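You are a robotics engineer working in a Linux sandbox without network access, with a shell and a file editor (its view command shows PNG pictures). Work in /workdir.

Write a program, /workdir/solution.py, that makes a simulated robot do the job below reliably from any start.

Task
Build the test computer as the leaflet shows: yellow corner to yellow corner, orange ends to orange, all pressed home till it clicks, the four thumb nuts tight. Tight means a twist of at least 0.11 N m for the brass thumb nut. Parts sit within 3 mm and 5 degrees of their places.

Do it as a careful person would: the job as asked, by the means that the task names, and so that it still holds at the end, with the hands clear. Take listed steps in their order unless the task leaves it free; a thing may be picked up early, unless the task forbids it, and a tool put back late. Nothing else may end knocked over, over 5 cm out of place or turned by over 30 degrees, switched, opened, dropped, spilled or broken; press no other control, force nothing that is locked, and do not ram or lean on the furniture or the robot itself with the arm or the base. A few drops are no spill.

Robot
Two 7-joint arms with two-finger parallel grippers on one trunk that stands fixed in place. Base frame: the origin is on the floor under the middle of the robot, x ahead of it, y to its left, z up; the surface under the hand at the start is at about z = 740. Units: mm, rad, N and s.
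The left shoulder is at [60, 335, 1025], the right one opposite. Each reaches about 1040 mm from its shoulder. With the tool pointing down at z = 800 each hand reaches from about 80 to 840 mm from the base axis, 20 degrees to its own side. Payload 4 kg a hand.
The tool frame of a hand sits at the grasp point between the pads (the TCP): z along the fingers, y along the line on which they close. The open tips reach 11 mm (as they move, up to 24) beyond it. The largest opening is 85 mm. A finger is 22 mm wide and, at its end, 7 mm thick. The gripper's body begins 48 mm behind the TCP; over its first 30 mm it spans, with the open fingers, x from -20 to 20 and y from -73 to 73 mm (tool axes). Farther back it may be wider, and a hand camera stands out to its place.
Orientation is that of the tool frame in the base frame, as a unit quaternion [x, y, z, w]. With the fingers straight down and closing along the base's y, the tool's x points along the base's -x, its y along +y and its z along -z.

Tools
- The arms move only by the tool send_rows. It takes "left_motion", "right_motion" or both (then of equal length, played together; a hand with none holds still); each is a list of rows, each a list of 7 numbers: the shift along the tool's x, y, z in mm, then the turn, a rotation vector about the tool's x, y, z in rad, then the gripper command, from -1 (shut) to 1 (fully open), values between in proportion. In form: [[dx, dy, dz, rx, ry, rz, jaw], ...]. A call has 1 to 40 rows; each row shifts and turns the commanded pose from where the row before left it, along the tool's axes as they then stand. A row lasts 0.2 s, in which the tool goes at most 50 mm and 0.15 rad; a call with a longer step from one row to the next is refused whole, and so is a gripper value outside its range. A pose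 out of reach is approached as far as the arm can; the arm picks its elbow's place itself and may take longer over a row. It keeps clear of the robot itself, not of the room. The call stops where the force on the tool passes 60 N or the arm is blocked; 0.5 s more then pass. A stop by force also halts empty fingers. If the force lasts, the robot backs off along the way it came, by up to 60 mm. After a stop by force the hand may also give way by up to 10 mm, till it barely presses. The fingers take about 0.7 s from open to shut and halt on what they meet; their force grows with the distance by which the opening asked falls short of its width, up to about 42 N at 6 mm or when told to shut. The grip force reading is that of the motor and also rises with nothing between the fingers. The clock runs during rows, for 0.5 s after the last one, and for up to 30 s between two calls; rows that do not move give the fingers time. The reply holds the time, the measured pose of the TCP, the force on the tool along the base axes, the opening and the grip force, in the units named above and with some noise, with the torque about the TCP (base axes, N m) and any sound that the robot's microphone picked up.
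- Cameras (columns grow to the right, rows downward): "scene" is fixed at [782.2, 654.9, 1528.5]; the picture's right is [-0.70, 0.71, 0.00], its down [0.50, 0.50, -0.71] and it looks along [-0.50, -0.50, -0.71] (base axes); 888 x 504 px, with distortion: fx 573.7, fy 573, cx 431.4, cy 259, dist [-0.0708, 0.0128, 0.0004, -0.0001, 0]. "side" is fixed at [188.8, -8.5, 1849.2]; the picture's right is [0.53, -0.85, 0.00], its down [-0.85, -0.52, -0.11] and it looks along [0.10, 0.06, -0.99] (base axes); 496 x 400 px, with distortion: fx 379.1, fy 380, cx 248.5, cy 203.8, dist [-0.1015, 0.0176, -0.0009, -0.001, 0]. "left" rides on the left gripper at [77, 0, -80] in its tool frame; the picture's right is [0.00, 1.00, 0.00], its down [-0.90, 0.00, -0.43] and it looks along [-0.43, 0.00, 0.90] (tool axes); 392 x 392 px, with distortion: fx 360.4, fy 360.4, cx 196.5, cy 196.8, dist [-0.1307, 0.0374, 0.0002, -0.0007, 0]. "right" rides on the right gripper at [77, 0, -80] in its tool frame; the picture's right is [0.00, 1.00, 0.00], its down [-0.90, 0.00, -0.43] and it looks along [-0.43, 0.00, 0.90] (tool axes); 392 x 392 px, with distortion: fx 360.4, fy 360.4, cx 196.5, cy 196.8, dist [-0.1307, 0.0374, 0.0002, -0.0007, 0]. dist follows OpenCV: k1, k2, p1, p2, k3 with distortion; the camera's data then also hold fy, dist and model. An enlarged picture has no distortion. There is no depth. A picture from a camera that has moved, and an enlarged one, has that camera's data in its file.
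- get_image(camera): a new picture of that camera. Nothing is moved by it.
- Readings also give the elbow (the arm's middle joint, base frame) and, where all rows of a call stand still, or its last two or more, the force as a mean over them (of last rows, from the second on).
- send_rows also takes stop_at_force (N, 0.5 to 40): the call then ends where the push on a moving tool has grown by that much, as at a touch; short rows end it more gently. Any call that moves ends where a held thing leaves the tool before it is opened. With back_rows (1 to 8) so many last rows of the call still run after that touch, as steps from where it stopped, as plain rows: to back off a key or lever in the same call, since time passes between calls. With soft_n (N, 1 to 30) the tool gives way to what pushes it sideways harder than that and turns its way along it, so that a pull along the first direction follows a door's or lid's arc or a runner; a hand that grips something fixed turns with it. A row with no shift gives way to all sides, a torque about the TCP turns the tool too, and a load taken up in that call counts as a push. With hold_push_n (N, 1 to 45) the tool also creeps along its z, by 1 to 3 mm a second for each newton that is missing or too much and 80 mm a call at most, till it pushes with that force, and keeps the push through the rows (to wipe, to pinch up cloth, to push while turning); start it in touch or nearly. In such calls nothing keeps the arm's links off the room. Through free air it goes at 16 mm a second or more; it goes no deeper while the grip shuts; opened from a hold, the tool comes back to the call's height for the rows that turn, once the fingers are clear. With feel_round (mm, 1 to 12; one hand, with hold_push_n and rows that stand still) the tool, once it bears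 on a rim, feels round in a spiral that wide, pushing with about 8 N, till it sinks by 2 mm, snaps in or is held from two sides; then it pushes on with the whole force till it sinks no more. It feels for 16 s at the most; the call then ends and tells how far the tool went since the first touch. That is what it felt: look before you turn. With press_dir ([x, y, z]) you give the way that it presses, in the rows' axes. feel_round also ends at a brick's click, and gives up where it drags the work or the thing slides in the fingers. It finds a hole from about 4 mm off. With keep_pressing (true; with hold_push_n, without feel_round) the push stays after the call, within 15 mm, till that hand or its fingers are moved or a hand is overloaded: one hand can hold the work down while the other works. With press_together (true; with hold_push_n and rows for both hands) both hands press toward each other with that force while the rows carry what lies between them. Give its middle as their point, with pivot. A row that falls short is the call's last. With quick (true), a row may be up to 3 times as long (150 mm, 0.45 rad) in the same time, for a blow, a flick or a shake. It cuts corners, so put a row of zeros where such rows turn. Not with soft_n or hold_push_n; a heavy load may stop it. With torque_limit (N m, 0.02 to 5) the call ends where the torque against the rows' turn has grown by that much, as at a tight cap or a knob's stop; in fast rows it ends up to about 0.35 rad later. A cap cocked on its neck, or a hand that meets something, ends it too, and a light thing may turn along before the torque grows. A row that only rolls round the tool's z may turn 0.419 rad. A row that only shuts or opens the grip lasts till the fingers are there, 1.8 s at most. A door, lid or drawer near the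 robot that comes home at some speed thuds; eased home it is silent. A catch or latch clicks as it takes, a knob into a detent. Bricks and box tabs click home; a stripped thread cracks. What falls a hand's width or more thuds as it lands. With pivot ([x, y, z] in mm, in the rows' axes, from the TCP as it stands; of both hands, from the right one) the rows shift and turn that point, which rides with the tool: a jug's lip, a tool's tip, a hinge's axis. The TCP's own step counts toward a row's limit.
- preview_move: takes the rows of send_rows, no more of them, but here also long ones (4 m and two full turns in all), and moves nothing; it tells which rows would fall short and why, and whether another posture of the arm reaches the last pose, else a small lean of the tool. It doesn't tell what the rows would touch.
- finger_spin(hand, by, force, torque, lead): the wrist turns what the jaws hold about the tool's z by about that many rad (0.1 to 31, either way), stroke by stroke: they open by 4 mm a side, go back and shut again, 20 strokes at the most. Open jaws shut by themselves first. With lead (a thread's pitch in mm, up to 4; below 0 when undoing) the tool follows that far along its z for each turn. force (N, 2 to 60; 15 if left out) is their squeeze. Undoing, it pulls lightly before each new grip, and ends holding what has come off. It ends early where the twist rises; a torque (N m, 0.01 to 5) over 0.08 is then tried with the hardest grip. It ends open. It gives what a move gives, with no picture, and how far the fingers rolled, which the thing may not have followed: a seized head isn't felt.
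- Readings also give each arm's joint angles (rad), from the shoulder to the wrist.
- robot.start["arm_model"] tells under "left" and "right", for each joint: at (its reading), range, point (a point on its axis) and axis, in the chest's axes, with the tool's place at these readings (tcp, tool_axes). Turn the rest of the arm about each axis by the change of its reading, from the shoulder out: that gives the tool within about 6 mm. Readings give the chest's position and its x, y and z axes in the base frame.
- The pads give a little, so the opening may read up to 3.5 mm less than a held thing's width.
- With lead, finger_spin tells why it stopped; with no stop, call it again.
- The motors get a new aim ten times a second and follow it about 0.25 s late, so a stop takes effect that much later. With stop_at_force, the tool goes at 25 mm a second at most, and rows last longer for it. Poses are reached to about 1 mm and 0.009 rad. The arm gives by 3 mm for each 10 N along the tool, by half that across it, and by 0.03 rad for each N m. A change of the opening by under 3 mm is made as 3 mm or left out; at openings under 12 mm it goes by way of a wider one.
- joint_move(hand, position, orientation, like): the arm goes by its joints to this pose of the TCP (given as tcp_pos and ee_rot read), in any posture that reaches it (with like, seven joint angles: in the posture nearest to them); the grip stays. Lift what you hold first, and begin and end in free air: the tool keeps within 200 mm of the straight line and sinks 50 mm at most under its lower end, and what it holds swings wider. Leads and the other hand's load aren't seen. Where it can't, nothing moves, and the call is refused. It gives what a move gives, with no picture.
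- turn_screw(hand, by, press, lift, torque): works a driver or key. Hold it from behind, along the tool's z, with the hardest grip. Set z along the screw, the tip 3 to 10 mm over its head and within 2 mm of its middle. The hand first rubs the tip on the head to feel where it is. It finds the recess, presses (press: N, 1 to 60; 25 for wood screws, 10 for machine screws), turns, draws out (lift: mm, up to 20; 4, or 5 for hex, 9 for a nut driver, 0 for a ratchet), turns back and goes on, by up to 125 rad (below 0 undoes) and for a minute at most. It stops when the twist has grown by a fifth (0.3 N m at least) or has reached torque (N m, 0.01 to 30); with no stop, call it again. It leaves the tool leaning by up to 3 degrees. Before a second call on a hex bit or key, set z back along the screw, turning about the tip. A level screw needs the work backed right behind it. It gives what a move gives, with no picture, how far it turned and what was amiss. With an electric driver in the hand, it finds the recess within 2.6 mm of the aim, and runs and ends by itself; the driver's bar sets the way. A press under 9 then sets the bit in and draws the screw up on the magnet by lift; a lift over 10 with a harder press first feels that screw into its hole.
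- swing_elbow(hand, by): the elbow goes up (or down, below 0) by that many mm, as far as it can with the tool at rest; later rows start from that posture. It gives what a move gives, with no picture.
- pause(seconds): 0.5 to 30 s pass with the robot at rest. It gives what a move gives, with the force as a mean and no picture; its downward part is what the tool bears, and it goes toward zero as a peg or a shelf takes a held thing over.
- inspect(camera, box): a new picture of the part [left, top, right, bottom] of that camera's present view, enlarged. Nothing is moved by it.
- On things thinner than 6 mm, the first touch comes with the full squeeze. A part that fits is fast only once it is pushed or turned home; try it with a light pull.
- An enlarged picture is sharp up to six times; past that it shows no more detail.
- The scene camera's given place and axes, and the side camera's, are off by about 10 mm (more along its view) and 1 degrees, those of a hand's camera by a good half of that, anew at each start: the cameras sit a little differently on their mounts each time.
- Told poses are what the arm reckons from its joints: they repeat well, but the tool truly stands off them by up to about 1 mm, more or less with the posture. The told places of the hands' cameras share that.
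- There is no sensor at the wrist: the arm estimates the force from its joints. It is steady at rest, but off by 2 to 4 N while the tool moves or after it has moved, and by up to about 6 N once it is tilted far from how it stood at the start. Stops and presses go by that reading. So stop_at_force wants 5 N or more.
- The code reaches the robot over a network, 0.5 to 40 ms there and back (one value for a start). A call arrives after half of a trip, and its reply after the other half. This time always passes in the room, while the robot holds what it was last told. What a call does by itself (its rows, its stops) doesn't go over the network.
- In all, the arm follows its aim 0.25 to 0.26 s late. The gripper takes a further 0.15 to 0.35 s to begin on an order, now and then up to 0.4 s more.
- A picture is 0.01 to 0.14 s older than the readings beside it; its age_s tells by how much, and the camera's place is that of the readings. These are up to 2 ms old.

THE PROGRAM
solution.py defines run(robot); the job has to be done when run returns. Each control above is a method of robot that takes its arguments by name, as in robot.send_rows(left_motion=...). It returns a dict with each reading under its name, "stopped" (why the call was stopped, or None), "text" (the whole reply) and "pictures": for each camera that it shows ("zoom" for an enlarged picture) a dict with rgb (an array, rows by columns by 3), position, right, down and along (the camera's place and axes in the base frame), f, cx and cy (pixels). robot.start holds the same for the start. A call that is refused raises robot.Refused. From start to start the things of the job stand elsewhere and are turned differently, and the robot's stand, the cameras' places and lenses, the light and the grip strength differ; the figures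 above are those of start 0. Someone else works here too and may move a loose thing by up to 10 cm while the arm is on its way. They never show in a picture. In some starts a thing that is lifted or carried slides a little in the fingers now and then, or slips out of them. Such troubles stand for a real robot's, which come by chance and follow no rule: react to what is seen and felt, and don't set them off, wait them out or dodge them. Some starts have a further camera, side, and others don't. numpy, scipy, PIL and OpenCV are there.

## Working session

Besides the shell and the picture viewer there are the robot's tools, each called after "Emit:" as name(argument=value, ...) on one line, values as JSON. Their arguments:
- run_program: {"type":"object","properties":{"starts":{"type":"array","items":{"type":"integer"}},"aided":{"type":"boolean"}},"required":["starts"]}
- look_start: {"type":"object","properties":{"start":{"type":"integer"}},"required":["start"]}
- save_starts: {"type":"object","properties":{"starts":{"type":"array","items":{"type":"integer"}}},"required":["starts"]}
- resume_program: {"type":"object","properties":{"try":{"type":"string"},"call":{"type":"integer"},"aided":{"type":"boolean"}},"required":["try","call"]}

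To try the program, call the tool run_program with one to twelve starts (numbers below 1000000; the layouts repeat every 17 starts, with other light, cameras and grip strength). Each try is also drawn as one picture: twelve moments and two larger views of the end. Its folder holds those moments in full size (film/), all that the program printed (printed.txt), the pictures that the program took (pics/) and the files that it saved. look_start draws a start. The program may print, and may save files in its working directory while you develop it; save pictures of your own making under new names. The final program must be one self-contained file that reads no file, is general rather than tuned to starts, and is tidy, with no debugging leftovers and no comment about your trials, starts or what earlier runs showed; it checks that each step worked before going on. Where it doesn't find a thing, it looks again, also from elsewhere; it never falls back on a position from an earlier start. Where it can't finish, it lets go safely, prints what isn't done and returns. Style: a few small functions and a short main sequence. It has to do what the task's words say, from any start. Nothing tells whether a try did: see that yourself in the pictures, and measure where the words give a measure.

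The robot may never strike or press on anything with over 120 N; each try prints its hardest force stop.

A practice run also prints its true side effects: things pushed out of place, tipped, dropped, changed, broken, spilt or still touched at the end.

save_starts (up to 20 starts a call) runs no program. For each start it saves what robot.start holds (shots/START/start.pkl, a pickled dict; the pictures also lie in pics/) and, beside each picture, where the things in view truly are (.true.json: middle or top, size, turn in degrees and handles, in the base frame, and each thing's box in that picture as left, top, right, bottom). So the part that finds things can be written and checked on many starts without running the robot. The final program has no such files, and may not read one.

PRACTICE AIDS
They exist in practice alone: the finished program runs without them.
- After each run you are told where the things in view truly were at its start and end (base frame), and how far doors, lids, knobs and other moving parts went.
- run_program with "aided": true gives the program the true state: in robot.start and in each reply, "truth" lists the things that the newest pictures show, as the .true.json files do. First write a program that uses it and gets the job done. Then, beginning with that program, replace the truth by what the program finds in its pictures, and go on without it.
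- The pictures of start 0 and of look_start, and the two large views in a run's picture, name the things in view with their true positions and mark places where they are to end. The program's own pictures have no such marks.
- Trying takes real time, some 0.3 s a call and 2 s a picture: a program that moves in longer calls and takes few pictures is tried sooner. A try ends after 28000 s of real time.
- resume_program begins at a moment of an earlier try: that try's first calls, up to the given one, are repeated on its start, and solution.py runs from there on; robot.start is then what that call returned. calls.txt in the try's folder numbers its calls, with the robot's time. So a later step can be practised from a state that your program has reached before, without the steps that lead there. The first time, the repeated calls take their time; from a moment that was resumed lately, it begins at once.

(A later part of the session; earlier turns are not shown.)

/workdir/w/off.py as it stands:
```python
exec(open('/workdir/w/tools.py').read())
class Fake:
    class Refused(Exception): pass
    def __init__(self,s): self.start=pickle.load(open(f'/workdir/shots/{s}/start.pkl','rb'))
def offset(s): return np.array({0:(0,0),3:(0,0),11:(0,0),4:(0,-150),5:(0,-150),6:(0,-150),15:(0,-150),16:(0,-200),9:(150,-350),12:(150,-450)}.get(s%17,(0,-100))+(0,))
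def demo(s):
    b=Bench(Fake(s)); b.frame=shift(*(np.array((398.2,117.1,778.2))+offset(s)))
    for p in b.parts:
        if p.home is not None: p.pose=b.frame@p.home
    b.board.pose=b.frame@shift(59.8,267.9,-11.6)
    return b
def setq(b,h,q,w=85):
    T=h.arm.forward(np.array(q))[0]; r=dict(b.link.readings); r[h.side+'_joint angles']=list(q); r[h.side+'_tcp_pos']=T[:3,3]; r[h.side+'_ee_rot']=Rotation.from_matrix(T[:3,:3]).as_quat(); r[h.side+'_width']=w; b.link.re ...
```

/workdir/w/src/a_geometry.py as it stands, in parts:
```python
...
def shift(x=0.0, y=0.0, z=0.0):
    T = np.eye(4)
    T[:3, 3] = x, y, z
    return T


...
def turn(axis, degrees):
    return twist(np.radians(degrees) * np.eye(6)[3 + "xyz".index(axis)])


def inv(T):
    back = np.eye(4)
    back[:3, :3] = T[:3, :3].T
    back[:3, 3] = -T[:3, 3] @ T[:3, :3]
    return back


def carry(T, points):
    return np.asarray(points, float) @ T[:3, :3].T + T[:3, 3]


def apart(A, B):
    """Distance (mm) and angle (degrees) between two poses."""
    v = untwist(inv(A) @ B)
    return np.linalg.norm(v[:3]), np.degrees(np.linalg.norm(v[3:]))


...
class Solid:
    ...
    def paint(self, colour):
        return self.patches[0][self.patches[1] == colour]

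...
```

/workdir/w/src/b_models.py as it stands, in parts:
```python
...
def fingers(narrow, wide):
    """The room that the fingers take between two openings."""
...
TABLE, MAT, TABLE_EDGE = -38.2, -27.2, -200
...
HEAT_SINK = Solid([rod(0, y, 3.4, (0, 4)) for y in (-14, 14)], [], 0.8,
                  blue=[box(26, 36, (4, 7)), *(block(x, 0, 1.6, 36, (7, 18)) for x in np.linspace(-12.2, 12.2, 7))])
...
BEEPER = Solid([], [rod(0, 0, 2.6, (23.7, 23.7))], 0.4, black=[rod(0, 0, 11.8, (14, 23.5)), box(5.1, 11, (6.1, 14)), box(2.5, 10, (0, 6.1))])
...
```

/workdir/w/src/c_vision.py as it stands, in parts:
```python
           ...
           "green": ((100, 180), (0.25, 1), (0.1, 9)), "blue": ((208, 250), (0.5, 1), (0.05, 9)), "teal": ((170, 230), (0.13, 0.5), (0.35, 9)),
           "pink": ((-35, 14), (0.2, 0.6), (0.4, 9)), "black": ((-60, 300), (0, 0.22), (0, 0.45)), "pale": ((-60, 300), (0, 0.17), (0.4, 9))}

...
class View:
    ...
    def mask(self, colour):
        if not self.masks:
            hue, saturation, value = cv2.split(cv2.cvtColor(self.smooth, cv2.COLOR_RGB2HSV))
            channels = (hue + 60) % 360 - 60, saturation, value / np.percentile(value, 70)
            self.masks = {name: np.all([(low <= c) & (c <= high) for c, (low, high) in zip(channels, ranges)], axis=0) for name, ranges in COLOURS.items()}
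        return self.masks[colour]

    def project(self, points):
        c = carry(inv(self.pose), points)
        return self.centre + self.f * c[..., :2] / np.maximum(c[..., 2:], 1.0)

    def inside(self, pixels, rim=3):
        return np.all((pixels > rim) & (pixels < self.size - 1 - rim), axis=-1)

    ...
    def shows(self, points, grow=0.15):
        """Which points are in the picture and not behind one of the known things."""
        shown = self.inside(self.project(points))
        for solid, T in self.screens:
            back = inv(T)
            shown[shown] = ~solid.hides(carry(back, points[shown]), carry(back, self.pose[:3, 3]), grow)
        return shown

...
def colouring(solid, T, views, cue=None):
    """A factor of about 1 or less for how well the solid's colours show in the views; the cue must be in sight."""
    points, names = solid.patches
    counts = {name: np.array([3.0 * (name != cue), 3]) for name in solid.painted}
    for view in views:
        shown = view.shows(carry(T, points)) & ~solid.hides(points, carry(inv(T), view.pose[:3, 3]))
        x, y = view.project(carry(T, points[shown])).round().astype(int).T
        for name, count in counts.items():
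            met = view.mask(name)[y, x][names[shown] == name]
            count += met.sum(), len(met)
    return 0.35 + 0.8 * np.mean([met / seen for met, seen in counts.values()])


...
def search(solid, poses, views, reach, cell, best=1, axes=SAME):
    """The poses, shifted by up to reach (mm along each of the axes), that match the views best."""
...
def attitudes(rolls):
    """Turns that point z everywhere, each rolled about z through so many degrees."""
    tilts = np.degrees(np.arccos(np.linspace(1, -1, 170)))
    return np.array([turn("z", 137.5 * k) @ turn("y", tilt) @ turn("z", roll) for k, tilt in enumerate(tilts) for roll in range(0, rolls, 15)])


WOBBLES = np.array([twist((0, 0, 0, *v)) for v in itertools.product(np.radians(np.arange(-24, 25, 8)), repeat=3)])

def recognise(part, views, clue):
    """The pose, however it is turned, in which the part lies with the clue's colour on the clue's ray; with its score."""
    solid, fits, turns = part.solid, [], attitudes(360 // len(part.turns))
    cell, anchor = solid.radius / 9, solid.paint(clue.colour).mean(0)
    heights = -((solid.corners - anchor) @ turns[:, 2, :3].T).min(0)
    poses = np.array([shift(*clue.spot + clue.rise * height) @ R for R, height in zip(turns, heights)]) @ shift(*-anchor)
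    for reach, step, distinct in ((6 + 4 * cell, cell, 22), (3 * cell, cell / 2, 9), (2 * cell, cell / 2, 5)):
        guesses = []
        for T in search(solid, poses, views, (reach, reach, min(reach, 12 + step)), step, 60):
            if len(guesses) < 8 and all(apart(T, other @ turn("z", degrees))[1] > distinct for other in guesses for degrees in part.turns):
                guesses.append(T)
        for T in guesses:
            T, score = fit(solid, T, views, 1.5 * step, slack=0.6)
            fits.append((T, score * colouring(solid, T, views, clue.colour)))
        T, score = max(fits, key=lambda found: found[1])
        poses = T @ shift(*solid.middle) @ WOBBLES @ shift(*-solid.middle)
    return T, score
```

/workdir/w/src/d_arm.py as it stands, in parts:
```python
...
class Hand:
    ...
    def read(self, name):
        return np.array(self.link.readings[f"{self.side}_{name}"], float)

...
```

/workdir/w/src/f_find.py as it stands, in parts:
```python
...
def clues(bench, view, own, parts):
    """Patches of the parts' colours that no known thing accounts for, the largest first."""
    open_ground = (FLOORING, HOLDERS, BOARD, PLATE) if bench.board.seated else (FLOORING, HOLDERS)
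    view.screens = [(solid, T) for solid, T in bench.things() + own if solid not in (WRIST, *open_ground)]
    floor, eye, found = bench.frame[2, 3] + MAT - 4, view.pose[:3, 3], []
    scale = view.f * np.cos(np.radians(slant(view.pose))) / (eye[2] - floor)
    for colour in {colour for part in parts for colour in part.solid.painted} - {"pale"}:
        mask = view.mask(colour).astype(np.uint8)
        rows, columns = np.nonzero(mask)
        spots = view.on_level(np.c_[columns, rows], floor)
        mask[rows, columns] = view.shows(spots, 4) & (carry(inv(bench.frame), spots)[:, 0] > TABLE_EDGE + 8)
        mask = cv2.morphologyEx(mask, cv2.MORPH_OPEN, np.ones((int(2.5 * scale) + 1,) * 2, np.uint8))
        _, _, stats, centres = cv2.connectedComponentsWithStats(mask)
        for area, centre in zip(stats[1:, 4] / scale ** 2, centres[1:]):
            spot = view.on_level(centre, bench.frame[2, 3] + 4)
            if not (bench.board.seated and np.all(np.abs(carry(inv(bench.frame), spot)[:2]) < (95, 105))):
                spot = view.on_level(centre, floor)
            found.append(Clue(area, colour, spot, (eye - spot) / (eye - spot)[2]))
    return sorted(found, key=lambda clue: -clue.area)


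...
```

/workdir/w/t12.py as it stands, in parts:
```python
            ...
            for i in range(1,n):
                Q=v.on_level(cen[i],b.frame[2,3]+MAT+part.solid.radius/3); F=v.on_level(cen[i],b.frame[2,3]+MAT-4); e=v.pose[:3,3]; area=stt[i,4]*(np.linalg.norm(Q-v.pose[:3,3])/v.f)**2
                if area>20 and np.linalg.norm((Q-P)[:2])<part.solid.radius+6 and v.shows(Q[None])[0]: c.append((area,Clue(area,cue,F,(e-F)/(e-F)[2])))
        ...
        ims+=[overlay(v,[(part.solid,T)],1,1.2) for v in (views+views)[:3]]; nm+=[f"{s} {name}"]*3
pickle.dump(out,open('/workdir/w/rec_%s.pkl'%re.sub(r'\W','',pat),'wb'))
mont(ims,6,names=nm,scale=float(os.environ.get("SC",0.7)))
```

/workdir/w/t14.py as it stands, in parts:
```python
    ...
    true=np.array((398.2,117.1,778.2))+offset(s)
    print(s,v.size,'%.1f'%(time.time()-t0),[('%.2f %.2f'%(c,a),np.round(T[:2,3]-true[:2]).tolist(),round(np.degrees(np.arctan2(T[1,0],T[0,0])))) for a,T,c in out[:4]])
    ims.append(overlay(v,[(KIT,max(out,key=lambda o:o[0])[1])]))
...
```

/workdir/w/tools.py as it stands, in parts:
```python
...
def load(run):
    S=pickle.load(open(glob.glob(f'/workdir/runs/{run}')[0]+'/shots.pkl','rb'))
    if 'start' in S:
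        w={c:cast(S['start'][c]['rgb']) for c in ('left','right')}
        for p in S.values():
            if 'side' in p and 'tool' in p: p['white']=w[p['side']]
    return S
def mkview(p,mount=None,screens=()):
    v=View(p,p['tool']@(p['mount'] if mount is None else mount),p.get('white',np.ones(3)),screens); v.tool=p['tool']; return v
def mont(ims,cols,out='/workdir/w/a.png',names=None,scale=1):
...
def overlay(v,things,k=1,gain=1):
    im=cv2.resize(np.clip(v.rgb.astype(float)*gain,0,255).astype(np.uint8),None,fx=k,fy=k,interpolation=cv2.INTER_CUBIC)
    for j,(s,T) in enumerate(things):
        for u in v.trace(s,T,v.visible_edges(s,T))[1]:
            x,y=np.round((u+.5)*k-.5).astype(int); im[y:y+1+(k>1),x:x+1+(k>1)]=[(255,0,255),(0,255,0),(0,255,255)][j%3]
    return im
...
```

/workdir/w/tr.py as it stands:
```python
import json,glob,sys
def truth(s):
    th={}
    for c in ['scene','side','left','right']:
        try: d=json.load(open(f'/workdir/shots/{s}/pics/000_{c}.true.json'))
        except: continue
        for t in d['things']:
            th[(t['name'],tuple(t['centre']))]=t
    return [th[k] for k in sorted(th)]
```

View /workdir/w/a.png

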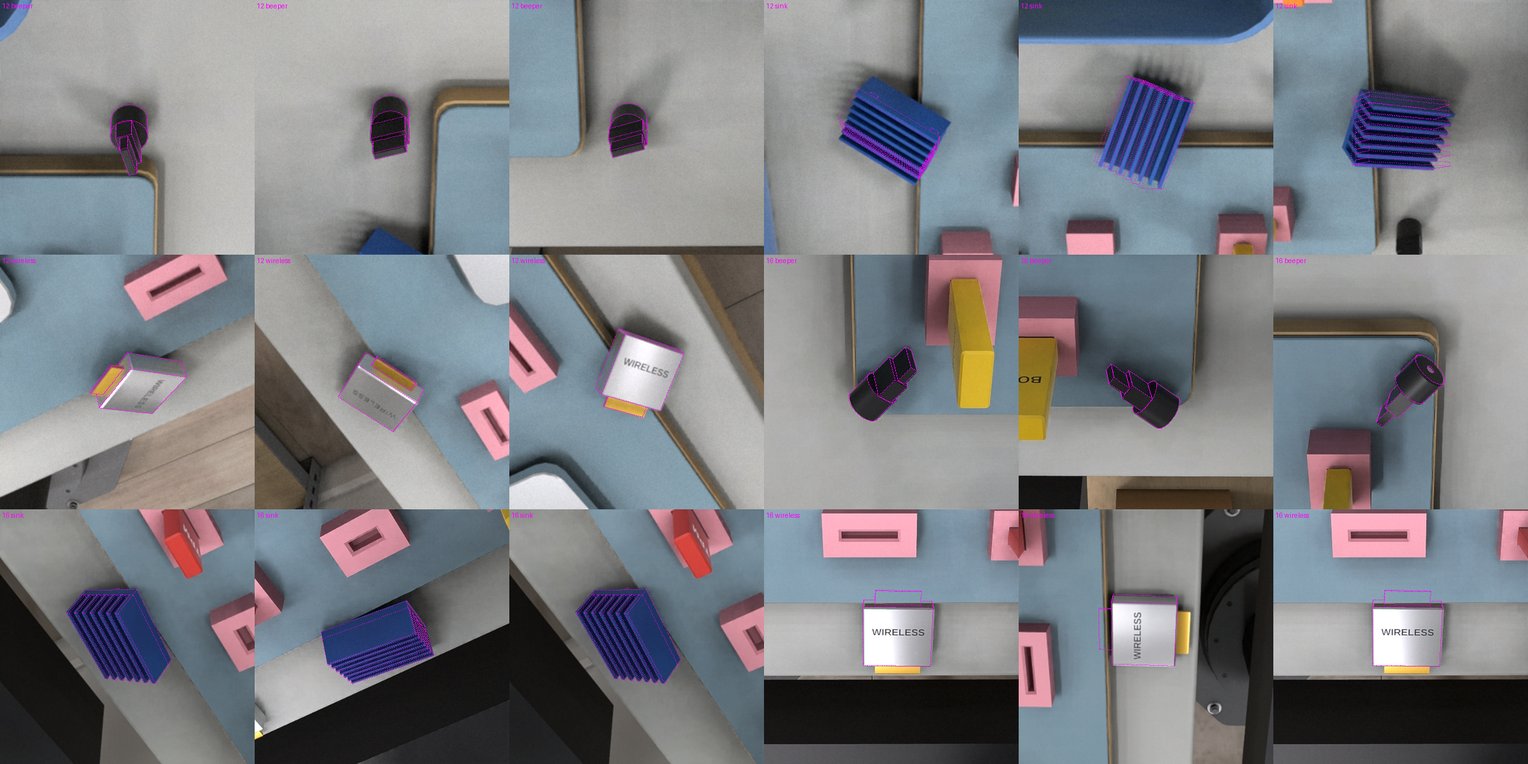

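```bash
cd /workdir; cat > /tmp/dbg.py <<'EOF'
src=open('/workdir/w/t12.py').read()
pre,post=src.split("IDX=",1)
exec(pre)
_fit=fit
def fit(solid,T,views,*a,**k):
    P,sc=_fit(solid,T,views,*a,**k)
    print('   in tilt %.0f'%np.degrees(np.arccos(T[2,2])),carry(T,solid.middle),'-> tilt %.0f'%np.degrees(np.arccos(P[2,2])),carry(P,solid.middle),'%.2f %.2f'%(sc,colouring(solid,P,views)))
    return P,sc
_rec=recognise
def recognise(part,views,clue):
    print(clue); return _rec(part,views,clue)
exec("IDX="+post.replace("pickle.dump(out","(out"))
EOF
python3 /tmp/dbg.py sink '(12,)'; python3 /tmp/dbg.py wireless '(16,)' | head -3;  python3 w/t17.py clues '(16,12)'; python3 -c "
import sys; sys.path.insert(0,'w')
from tr import truth
for s in (12,16): print([(t['name'],t['centre']) for t in truth(s) if 'heat' in t['name'] or 'wirel' in t['name']])"
```

```text
Clue(area=np.float64(1007.2342263487269), colour='blue', spot=array([ 466.34, -764.58,  747.  ]), rise=array([-0.67,  0.01,  1.  ]))
   in tilt 28 [ 461.42 -763.85  753.77] -> tilt 28 [ 461.79 -763.48  753.38] 0.32 1.05
   in tilt 0 [ 460.32 -764.02  750.68] -> tilt 5 [ 460.08 -764.05  751.68] 0.28 1.09
   in tilt 57 [ 460.85 -764.1   753.45] -> tilt 57 [ 460.71 -764.05  754.14] 0.33 1.05
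   in tilt 61 [ 459.92 -762.96  755.32] -> tilt 61 [ 460.16 -762.41  755.43] 0.25 1.02
   in tilt 23 [ 462.03 -764.07  753.49] -> tilt 25 [ 461.47 -763.71  753.02] 0.26 1.09
   in tilt 27 [ 460.75 -764.51  751.98] -> tilt 29 [ 460.96 -764.37  751.9 ] 0.25 1.09
   in tilt 32 [ 458.47 -764.74  755.5 ] -> tilt 30 [ 458.64 -764.97  755.15] 0.25 1.06
   in tilt 45 [ 461.   -764.27  751.6 ] -> tilt 46 [ 461.2  -764.13  751.72] 0.23 1.10
   in tilt 37 [ 460.71 -764.05  754.14] -> tilt 34 [ 461.04 -764.07  754.27] 0.32 1.07
   in tilt 50 [ 460.71 -765.38  755.48] -> tilt 51 [ 460.99 -764.95  756.09] 0.34 1.05
   in tilt 48 [ 460.71 -764.05  758.14] -> tilt 48 [ 460.53 -764.6   757.58] 0.28 1.10
   in tilt 61 [ 459.38 -762.72  752.81] -> tilt 60 [ 459.55 -762.74  752.63] 0.25 1.04
   in tilt 39 [ 459.38 -762.72  751.48] -> tilt 38 [ 459.78 -762.25  751.42] 0.29 1.04
   in tilt 49 [ 459.38 -762.72  755.48] -> tilt 46 [ 459.69 -762.81  754.58] 0.26 1.05
   in tilt 29 [ 459.38 -765.38  756.81] -> tilt 31 [ 459.22 -765.46  756.4 ] 0.27 1.05
   in tilt 61 [ 460.71 -764.05  758.14] -> tilt 61 [ 460.35 -764.33  757.54] 0.22 1.06
   in tilt 32 [ 460.99 -763.62  753.43] -> tilt 31 [ 460.89 -763.44  753.59] 0.32 1.05
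   in tilt 23 [ 460.99 -764.95  753.43] -> tilt 22 [ 461.01 -764.95  753.36] 0.29 1.05
   in tilt 38 [ 462.33 -763.62  754.76] -> tilt 37 [ 461.65 -764.02  754.44] 0.28 1.07
   in tilt 27 [ 460.99 -763.62  753.43] -> tilt 25 [ 461.09 -763.84  753.95] 0.32 1.06
   in tilt 38 [ 459.66 -763.62  754.76] -> tilt 36 [ 460.1  -763.51  754.32] 0.29 1.05
   in tilt 51 [ 459.66 -763.62  754.76] -> tilt 53 [ 459.58 -763.66  754.81] 0.31 1.06
   in tilt 44 [ 460.99 -764.95  757.42] -> tilt 44 [ 460.53 -765.1   757.21] 0.32 1.06
   in tilt 21 [ 460.99 -764.95  753.43] -> tilt 22 [ 460.82 -765.11  753.65] 0.28 1.05
12 sink 3 sc 0.35 col 1.05 t 4.2 err [-0.  -0.9  2.1] tilt 51/25 chipset heat
Clue(area=np.float64(102.48973842751991), colour='gold', spot=array([ 238.22, -299.7 ,  747.  ]), rise=array([-0.1 , -0.46,  1.  ]))
   in tilt 57 [ 223.78 -295.78  746.87] -> tilt 73 [ 223.87 -296.24  746.24] 0.40 0.79
   in tilt 68 [ 223.35 -300.02  748.21] -> tilt 68 [ 223.75 -298.86  748.55] 0.39 0.73
[('chipset heat sink', [461.0, -764.0, 754.0]), ('wireless module', [384.0, -497.0, 754.0])]
[('chipset heat sink', [226.0, -380.0, 751.0]), ('wireless module', [219.0, -296.0, 744.0])]Traceback (most recent call last):
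  File "/workdir/w/t17.py", line 36, in <module>
    for f in glob.glob('/workdir/w/rec_*.pkl'): rec.update(pickle.load(open(f,'rb')))
                                                           ~~~~~~~~~~~^^^^^^^^^^^^^^
EOFError: Ran out of input
```

```bash
cd /workdir; rm w/rec_*.pkl; cp w/recold/*.pkl w/; cat > /tmp/dbg2.py <<'EOF'
exec(open('/workdir/w/off.py').read())
S=load('022_start12'); views=[mkview(S['sink_%d'%i]) for i in range(3)]
for f in ('rec_sink','rec_sinknut','rec_sinkwirelessbeeper'):
    T=pickle.load(open(f'/workdir/w/recold/{f}.pkl','rb'))[12,'sink']
    P,sc=fit(HEAT_SINK,T,views,1.5,slack=.6); print(f,np.degrees(np.arccos(P[2,2])),carry(P,HEAT_SINK.middle),sc,[fit(HEAT_SINK,P,[v],1.5)[1] for v in views])
mont([overlay(v,[(HEAT_SINK,P)],1,1.5) for v in views],3)
EOF
python3 /tmp/dbg2.py
```

```text
Traceback (most recent call last):
  File "/tmp/dbg2.py", line 4, in <module>
    T=pickle.load(open(f'/workdir/w/recold/{f}.pkl','rb'))[12,'sink']
      ~~~~~~~~~~~~~~~~~~~~~~~~~~~~~~~~~~~~~~~~~~~~~~~~~~~~^^^^^^^^^^^
KeyError: (12, 'sink')
```

View /workdir/w/a.png

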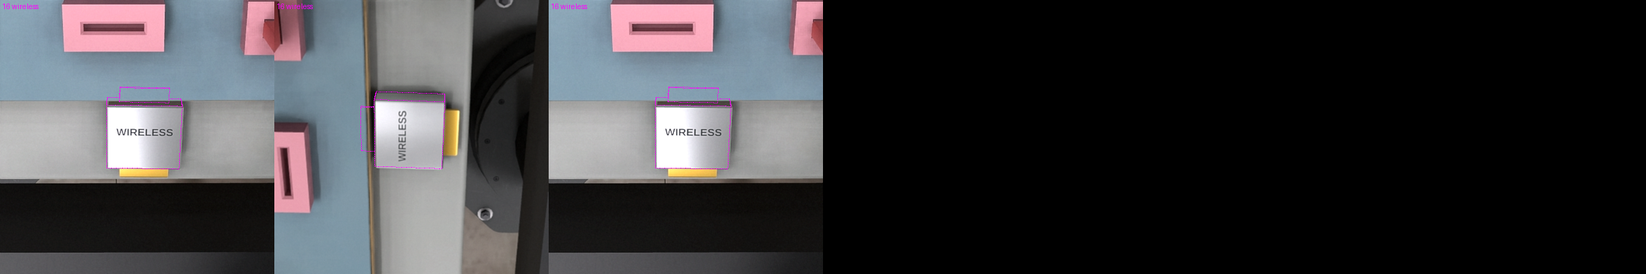

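```bash
cd /workdir; sed -i "s/for f in ('rec_sink','rec_sinknut','rec_sinkwirelessbeeper'):/for f in ('rec_sinkwirelessbeeper',):/" /tmp/dbg2.py; python3 /tmp/dbg2.py
```

```text
rec_sinkwirelessbeeper 25.160459021370627 [ 461.37 -763.98  753.94] 0.6378868881911619 [np.float64(0.653720718393932), np.float64(0.5856880881420529), np.float64(0.6861556612855172)]
```

View /workdir/w/a.png

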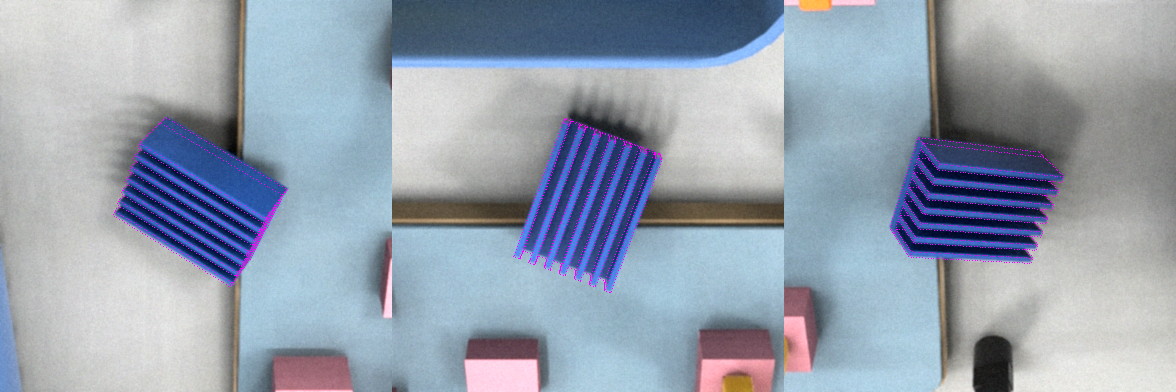

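```bash
cd /workdir; python3 - <<'EOF'
p='/workdir/w/src/c_vision.py'
s=open(p).read()
a=s.index("def recognise(")
s=s[:a]+'''def recognise(part, views, clue):
    """The pose, however it is turned, in which the part lies with the clue's colour on the clue's ray; with its score."""
    def unlike(T, others, degrees):
        return all(apart(T, other @ turn("z", angle))[1] > degrees for other in others for angle in part.turns)

    solid, fits, tried, turns = part.solid, [], [], attitudes(360 // len(part.turns))
    cell, anchor = solid.radius / 9, solid.paint(clue.colour).mean(0)
    heights = -((solid.corners - anchor) @ turns[:, 2, :3].T).min(0)
    poses = np.array([shift(*clue.spot + clue.rise * height) @ R for R, height in zip(turns, heights)]) @ shift(*-anchor)
    for reach, step, distinct in [(6 + 4 * cell, cell, 22)] + [(3 * cell, cell / 2, 7)] * 6:
        guesses = []
        for T in search(solid, poses, views, (reach, reach, min(reach, 12 + step)), step, 60):
            if len(guesses) < 8 and unlike(T, guesses, distinct):
                guesses.append(T)
        for T in guesses:
            T, score = fit(solid, T, views, 1.5 * step, slack=0.6)
            fits.append((T, score * colouring(solid, T, views, clue.colour)))
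        fits.sort(key=lambda found: -found[1])
        fresh = [T for T, _ in fits if unlike(T, tried, 14)]
        if not fresh or tried and not 0.2 < fits[0][1] < 0.55:
            break
        tried.append(fresh[0])
        poses = fresh[0] @ shift(*solid.middle) @ WOBBLES @ shift(*-solid.middle)
    return fits[0]
'''
s=s.replace('''    return 0.35 + 0.8 * np.mean([met / seen for met, seen in counts.values()])''','''    shares = {name: met / seen for name, (met, seen) in counts.items()}
    return (0.35 + 0.8 * np.mean(list(shares.values()))) * min(0.3 + 2 * shares.get(cue, 1), 1)''')
s=s.replace('"black": ((-60, 300), (0, 0.22), (0, 0.45))','"black": ((-60, 300), (0, 0.4), (0, 0.45))')
open(p,'w').write(s)
p='/workdir/w/src/f_find.py'
s=open(p).read()
s=s.replace("bench.frame[2, 3] + MAT - 4, view.pose","bench.frame[2, 3] + TABLE + 5, view.pose").replace("> TABLE_EDGE + 8)","> TABLE_EDGE + 1)")
s=s.replace('''        mask = view.mask(colour).astype(np.uint8)
''','''        mask = (view.mask(colour) & (view.mask("grey") | (colour != "black"))).astype(np.uint8)
''')
open(p,'w').write(s)
p='/workdir/w/src/c_vision.py'
s=open(p).read()
s=s.replace('''"pale": ((-60, 300), (0, 0.17), (0.4, 9))}''','''"pale": ((-60, 300), (0, 0.17), (0.4, 9)),
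           "grey": ((-60, 300), (0, 0.14), (0, 9))}''')
open(p,'w').write(s)
EOF
sed -i "s/F=v.on_level(cen\[i\],b.frame\[2,3\]+MAT-4)/F=v.on_level(cen[i],b.frame[2,3]+TABLE+5)/; s#'/workdir/w/rec_%s.pkl'#'/workdir/w/new_%s.pkl'#" w/t12.py
(python3 w/t12.py 'wireless|beeper' '(0,2,3,4,5,8,9,12,15,16)' > /tmp/o1.txt 2>&1; python3 w/t17.py clues  >> /tmp/o1.txt 2>&1 &  python3 w/t12.py 'cooler|fan|card|sink'  '(0,2,3,4,5,8,9,12,15,16)' > /tmp/o2.txt 2>&1; wait); cat /tmp/o1.txt /tmp/o2.txt
```

```text
0 beeper 3 sc 0.55 col 1.05 t 2.3 err [-1.  -0.5 -1. ] tilt 90/90 beeper modul
0 wireless 3 sc 0.60 col 1.00 t 2.1 err [ 0.1 -1.7 -0.3] tilt 90/90 wireless mod
2 beeper 3 sc 0.58 col 1.08 t 2.0 err [-0.  -0.2 -0.7] tilt 90/90 beeper modul
2 wireless 3 sc 0.71 col 1.08 t 2.2 err [0.3 0.1 0.4] tilt 90/90 wireless mod
3 beeper 3 sc 0.53 col 1.03 t 5.7 err [-0.2 -0.1 -0.2] tilt 91/90 beeper modul
3 wireless 3 sc 0.67 col 1.09 t 2.3 err [-1.1  0.8 -0.3] tilt 89/90 wireless mod
4 beeper 3 sc 0.66 col 1.12 t 2.0 err [-48.1  39.2 -10.1] tilt 90/0 processor
4 wireless 3 sc 0.71 col 1.07 t 2.2 err [-0.4  0.3  0.3] tilt 89/90 wireless mod
5 beeper 3 sc 0.55 col 1.07 t 2.2 err [ 0.9  0.1 -0.8] tilt 89/90 beeper modul
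5 wireless 3 sc 0.62 col 1.04 t 2.4 err [-1.3  0.4  0.1] tilt 90/90 wireless mod
8 beeper 2 sc 0.59 col 0.97 t 1.4 err [0.3 0.1 0.3] tilt 90/90 beeper modul
8 wireless 3 sc 0.66 col 1.08 t 2.2 err [-0.   0.4  0.4] tilt 107/107 wireless mod
9 beeper 3 sc 0.54 col 1.09 t 5.6 err [-0.8  0.4 -1.4] tilt 90/90 beeper modul
9 wireless 3 sc 0.70 col 1.10 t 2.3 err [-0.4  0.7 -0.1] tilt 113/112 wireless mod
12 beeper 3 sc 0.53 col 1.06 t 5.0 err [ 0.5  0.3 -1.1] tilt 180/180 beeper modul
12 wireless 3 sc 0.63 col 1.09 t 2.1 err [ 0.4  0.7 -0.5] tilt 111/112 wireless mod
15 beeper 3 sc 0.53 col 1.06 t 4.9 err [-0.4  0.2 -0.9] tilt 89/90 beeper modul
15 wireless 3 sc 0.71 col 1.12 t 2.1 err [-0.4 -0.6  0.1] tilt 79/79 wireless mod
16 beeper 3 sc 0.58 col 1.12 t 2.1 err [-0.1 -0.1 -0.8] tilt 90/90 beeper modul
16 wireless 2 sc 0.23 col 0.82 t 3.8 err [ 6.   0.2 -1.3] tilt 92/90 wireless mod
0 beepe-299:133(s0.04 v0.29) brass126:204 brass126:265 brass381:211 brass381:281 brass494:227 brass513:281 brass513:294 chips-301:1061 wirel22:136
2 brass231:212 brass231:215 brass256:155 brass256:197 brass271:215 brass271:249 brass271:45 brass339:258
3 brass348:205 brass348:228 brass400:206 brass400:237 brass451:223 brass65:207 brass65:227 chips-308:470 chips-308:888 wirel-233:123
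4 brass142:200 brass142:229 brass240:206 brass240:273 brass244:158 brass244:283 brass271:229 chips-407:1158 wirel-258:146 wirel-258:58
5 beepe-118:178(s0.02 v0.25) beepe-118:213(s0.01 v0.32) brass143:217 brass143:249 brass222:193 brass222:263 brass226:211 brass226:272 brass327:221 chips-472:1071 wirel-334:133 wirel-334:90
8 beepe-333:157(s0.06 v0.34) brass312:229 brass407:259 brass425:269 brass425:282 brass54:199 brass54:267 wirel-89:147 wirel-89:72
12 beepe-769:117(s0.06 v0.25) brass-257:243 brass-40:220 brass-83:202 brass-83:273 brass59:283 chips-764:790 wirel-497:131 wirel-497:141
15 beepe-489:231(s0.02 v0.34) brass202:215 brass202:281 brass272:235 brass294:244 brass52:229 chips-457:888 wirel-248:96
16 ?black:230(s0.03 v0.41) beepe-487:129(s0.05 v0.27) brass190:182 brass190:289 brass212:190 brass212:215 brass290:240 brass54:220 brass54:227 chips-380:1066 chips-380:982 wirel-296:65 wirel-296:82
0 fan 3 sc 0.64 col 1.06 t 2.4 err [-0.8 -1.2 -1.8] tilt 0/0 cooler fan
0 sink 3 sc 0.75 col 1.12 t 3.2 err [-1.5 -0.5  0.7] tilt 15/15 chipset heat
2 cooler 3 sc 0.46 col 0.91 t 11.8 err [-0.4 -0.1  0.6] tilt 90/90 tower cooler
2 sink 3 sc 0.56 col 1.04 t 3.1 err [0.9 0.7 0.7] tilt 15/16 chipset heat
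3 card 3 sc 0.13 col 0.81 t 4.1 err [101.3  -3.   -2.1] tilt 1/0 cooler fan
3 cooler 3 sc 0.38 col 0.89 t 11.1 err [-0.6  0.4  0.3] tilt 1/0 tower cooler
3 fan 3 sc 0.54 col 1.06 t 6.5 err [-0.7  1.3 -0.3] tilt 1/0 cooler fan
3 sink 3 sc 0.58 col 1.13 t 2.9 err [-0.3  0.4  0.2] tilt 33/32 chipset heat
4 card 3 sc 0.11 col 1.04 t 3.7 err [-0.1  0.4  0.5] tilt 85/83 small video 
4 sink 3 sc 0.77 col 1.14 t 2.9 err [-0.3  0.2 -0. ] tilt 21/21 chipset heat
5 sink 3 sc 0.74 col 1.15 t 4.0 err [-0.3  0.2  1. ] tilt 32/32 chipset heat
8 sink 3 sc 0.77 col 1.13 t 3.1 err [0.2 0.5 1. ] tilt 0/0 chipset heat
9 sink 3 sc 0.71 col 1.02 t 2.9 err [-0.3  1.  -0.8] tilt 24/24 chipset heat
12 sink 3 sc 0.68 col 1.08 t 2.8 err [ 0.4  0.  -0.1] tilt 25/25 chipset heat
15 cooler 3 sc 0.49 col 0.92 t 11.2 err [-0.4 -0.  -0. ] tilt 90/90 tower cooler
15 sink 3 sc 0.76 col 1.10 t 4.1 err [-0.7  0.5  0.5] tilt 39/39 chipset heat
16 sink 2 sc 0.62 col 1.07 t 2.1 err [ 0.2  0.7 -0.9] tilt 31/31 chipset heat
```

```bash
cd /workdir; sed -i 's/"grey": ((-60, 300), (0, 0.14), (0, 9))/"grey": ((-60, 300), (0, 0.17), (0, 9))/; s/not 0.2 < fits\[0\]\[1\] < 0.55/not 0.2 < fits[0][1] < 0.6/' w/src/c_vision.py; cat > /tmp/dbg3.py <<'EOF'
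exec(open('/workdir/w/off.py').read())
sys.path.insert(0,'/workdir/w')
from tr import truth
ims=[];nm=[]
for s in (2,3,4):
    S=load(f'022_start{s}'); b=demo(s)
    for k in [1,2,3,16,7,9,6]: b.parts[k].pose=None
    P=carry(pickle.load(open('/workdir/w/new_wirelessbeeper.pkl','rb'))[s,'beeper'],BEEPER.middle)
    for k in S:
        if not k.startswith('station'): continue
        v=mkview(S[k]); u=v.project(P)
        if not v.inside(u): continue
        cl=[c for c in clues(b,v,[(fingers(85,85),S[k]['tool'])],[b.parts[9]]) if np.linalg.norm((c.spot-P)[:2])<25]
        print(s,k,[int(c.area) for c in cl],v.shows(P[None],4))
        im=np.clip(v.rgb*1.3,0,255).astype(np.uint8); m=(v.mask('black')&v.mask('grey'))
        x,y=u.astype(int); c=lambda a:cv2.resize(np.pad(a,((40,40),(40,40),(0,0)))[y:y+80,x:x+80],(240,240))
        ims+=[c(im),c(np.dstack([m,v.mask('black'),v.mask('black')]).astype(np.uint8)*255)]; nm+=[f'{s} {k}']*2
mont(ims,6,names=nm)
EOF
python3 /tmp/dbg3.py
```

```text
3 station_-110_-110 [110] [ True]
3 station_-110_-330 [106] [ True]
4 station_-110_-110 [74] [ True]
4 station_-110_-330 [] [False]
```

View /workdir/w/a.png

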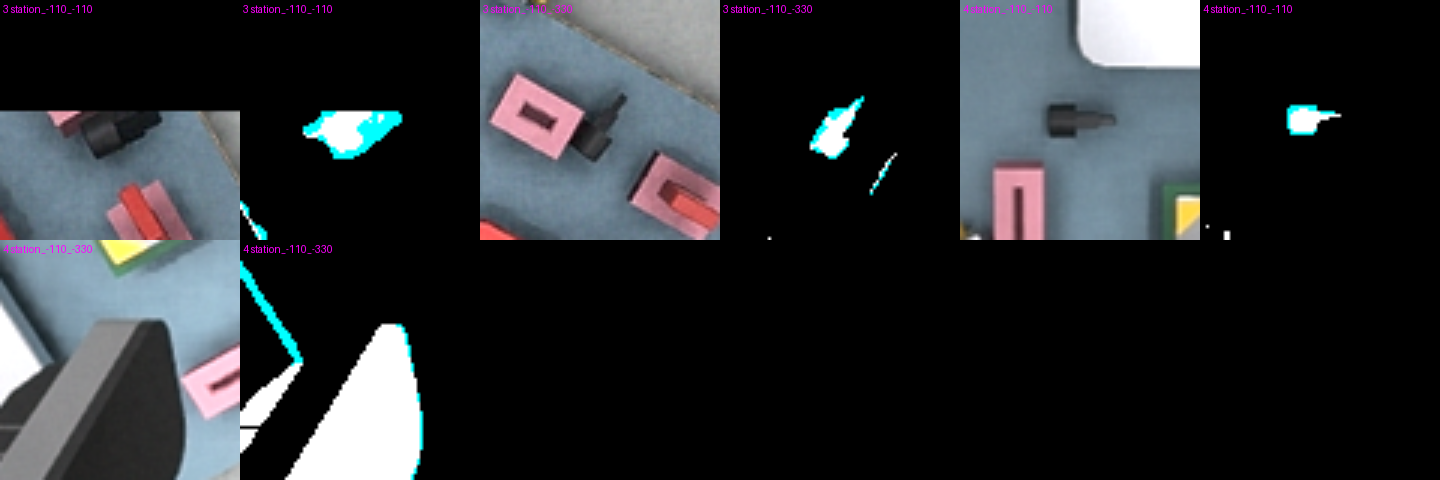

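```bash
cd /workdir; cat > /tmp/dbg4.py <<'EOF'
exec(open('/workdir/w/off.py').read())
sys.path.insert(0,'/workdir/w')
from tr import truth
for s in range(17):
    b=demo(s); print(s,[(t['name'][:4],*np.round(carry(inv(b.frame),t['centre'])[:2]).astype(int).tolist()) for t in truth(s) if t['name'][:4] in ('bras','beep','wire','chip')])
S=load('022_start2');print([k for k in S if k.startswith('station')])
EOF
python3 /tmp/dbg4.py
```

```text
0 [('beep', -60, -416), ('bras', -144, 377), ('bras', -135, 9), ('bras', -85, 264), ('bras', -2, 396), ('chip', -108, -418), ('wire', -149, -95)]
1 [('beep', -168, -237), ('bras', -181, 278), ('bras', -146, 184), ('bras', -118, 276), ('bras', -80, 360), ('chip', -62, -372), ('wire', -138, -143)]
2 [('beep', -177, -278), ('bras', -137, 239), ('bras', -85, 214), ('bras', -69, 322), ('bras', -59, 254), ('chip', -60, -399), ('wire', -159, -183)]
3 [('beep', -136, -296), ('bras', -181, -52), ('bras', -158, 334), ('bras', -92, 283), ('bras', -70, 231), ('chip', -60, -425), ('wire', -169, -350)]
4 [('bras', -169, 304), ('bras', -143, 175), ('bras', -131, 273), ('bras', -70, 277), ('chip', -91, -374), ('wire', -151, -225)]
5 [('beep', -170, -85), ('bras', -175, 255), ('bras', -120, 259), ('bras', -78, 360), ('bras', -72, 176), ('chip', -134, -439), ('wire', -154, -301)]
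6 [('beep', -142, -412), ('bras', -185, 84), ('bras', -159, 252), ('bras', -143, 317), ('bras', -75, 332), ('chip', -142, -93), ('wire', -170, -360)]
7 [('beep', -174, -319), ('bras', -142, 262), ('bras', -128, 397), ('bras', -100, 183), ('bras', -91, 374), ('chip', -94, -373), ('wire', -172, -159)]
8 [('beep', -159, -350), ('bras', -82, 295), ('bras', -71, 390), ('bras', -1, 408), ('bras', 178, 37), ('chip', -62, -372), ('wire', -164, -106)]
9 [('beep', -103, -375), ('bras', -171, 279), ('bras', -144, 186), ('bras', -143, 361), ('bras', -86, 397), ('chip', -165, -426), ('wire', -164, -259)]
10 [('beep', -129, -148), ('bras', -151, -13), ('bras', -151, 373), ('bras', -62, 284), ('bras', -61, 367), ('chip', -94, -414), ('wire', -44, -432)]
11 [('beep', -103, -344), ('bras', -144, 328), ('bras', -140, 208), ('bras', -107, 380), ('bras', -75, 281), ('chip', -131, -407), ('wire', -169, -278)]
12 [('beep', -151, -436), ('bras', -156, 293), ('bras', -138, 250), ('bras', -68, 392), ('bras', 152, 76), ('chip', -87, -431), ('wire', -164, -164)]
13 [('beep', -141, -439), ('bras', -158, 349), ('bras', -142, 259), ('bras', -130, 115), ('bras', -101, 264), ('chip', -62, -372), ('wire', -172, -425)]
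14 [('beep', -169, -125), ('bras', -157, 392), ('bras', -140, 75), ('bras', -133, 249), ('bras', -64, 336), ('chip', -62, -372), ('wire', -145, -162)]
15 [('beep', -25, -456), ('bras', -158, 85), ('bras', -157, 235), ('bras', -109, 327), ('bras', -65, 305), ('chip', -74, -424), ('wire', -167, -215)]
16 [('beep', -149, -404), ('bras', -188, 295), ('bras', -156, 137), ('bras', -81, 373), ('bras', -56, 273), ('chip', -172, -297), ('wire', -179, -213)]
['station_-110_330', 'station_-110_110', 'station_130_110', 'station_130_330']
```

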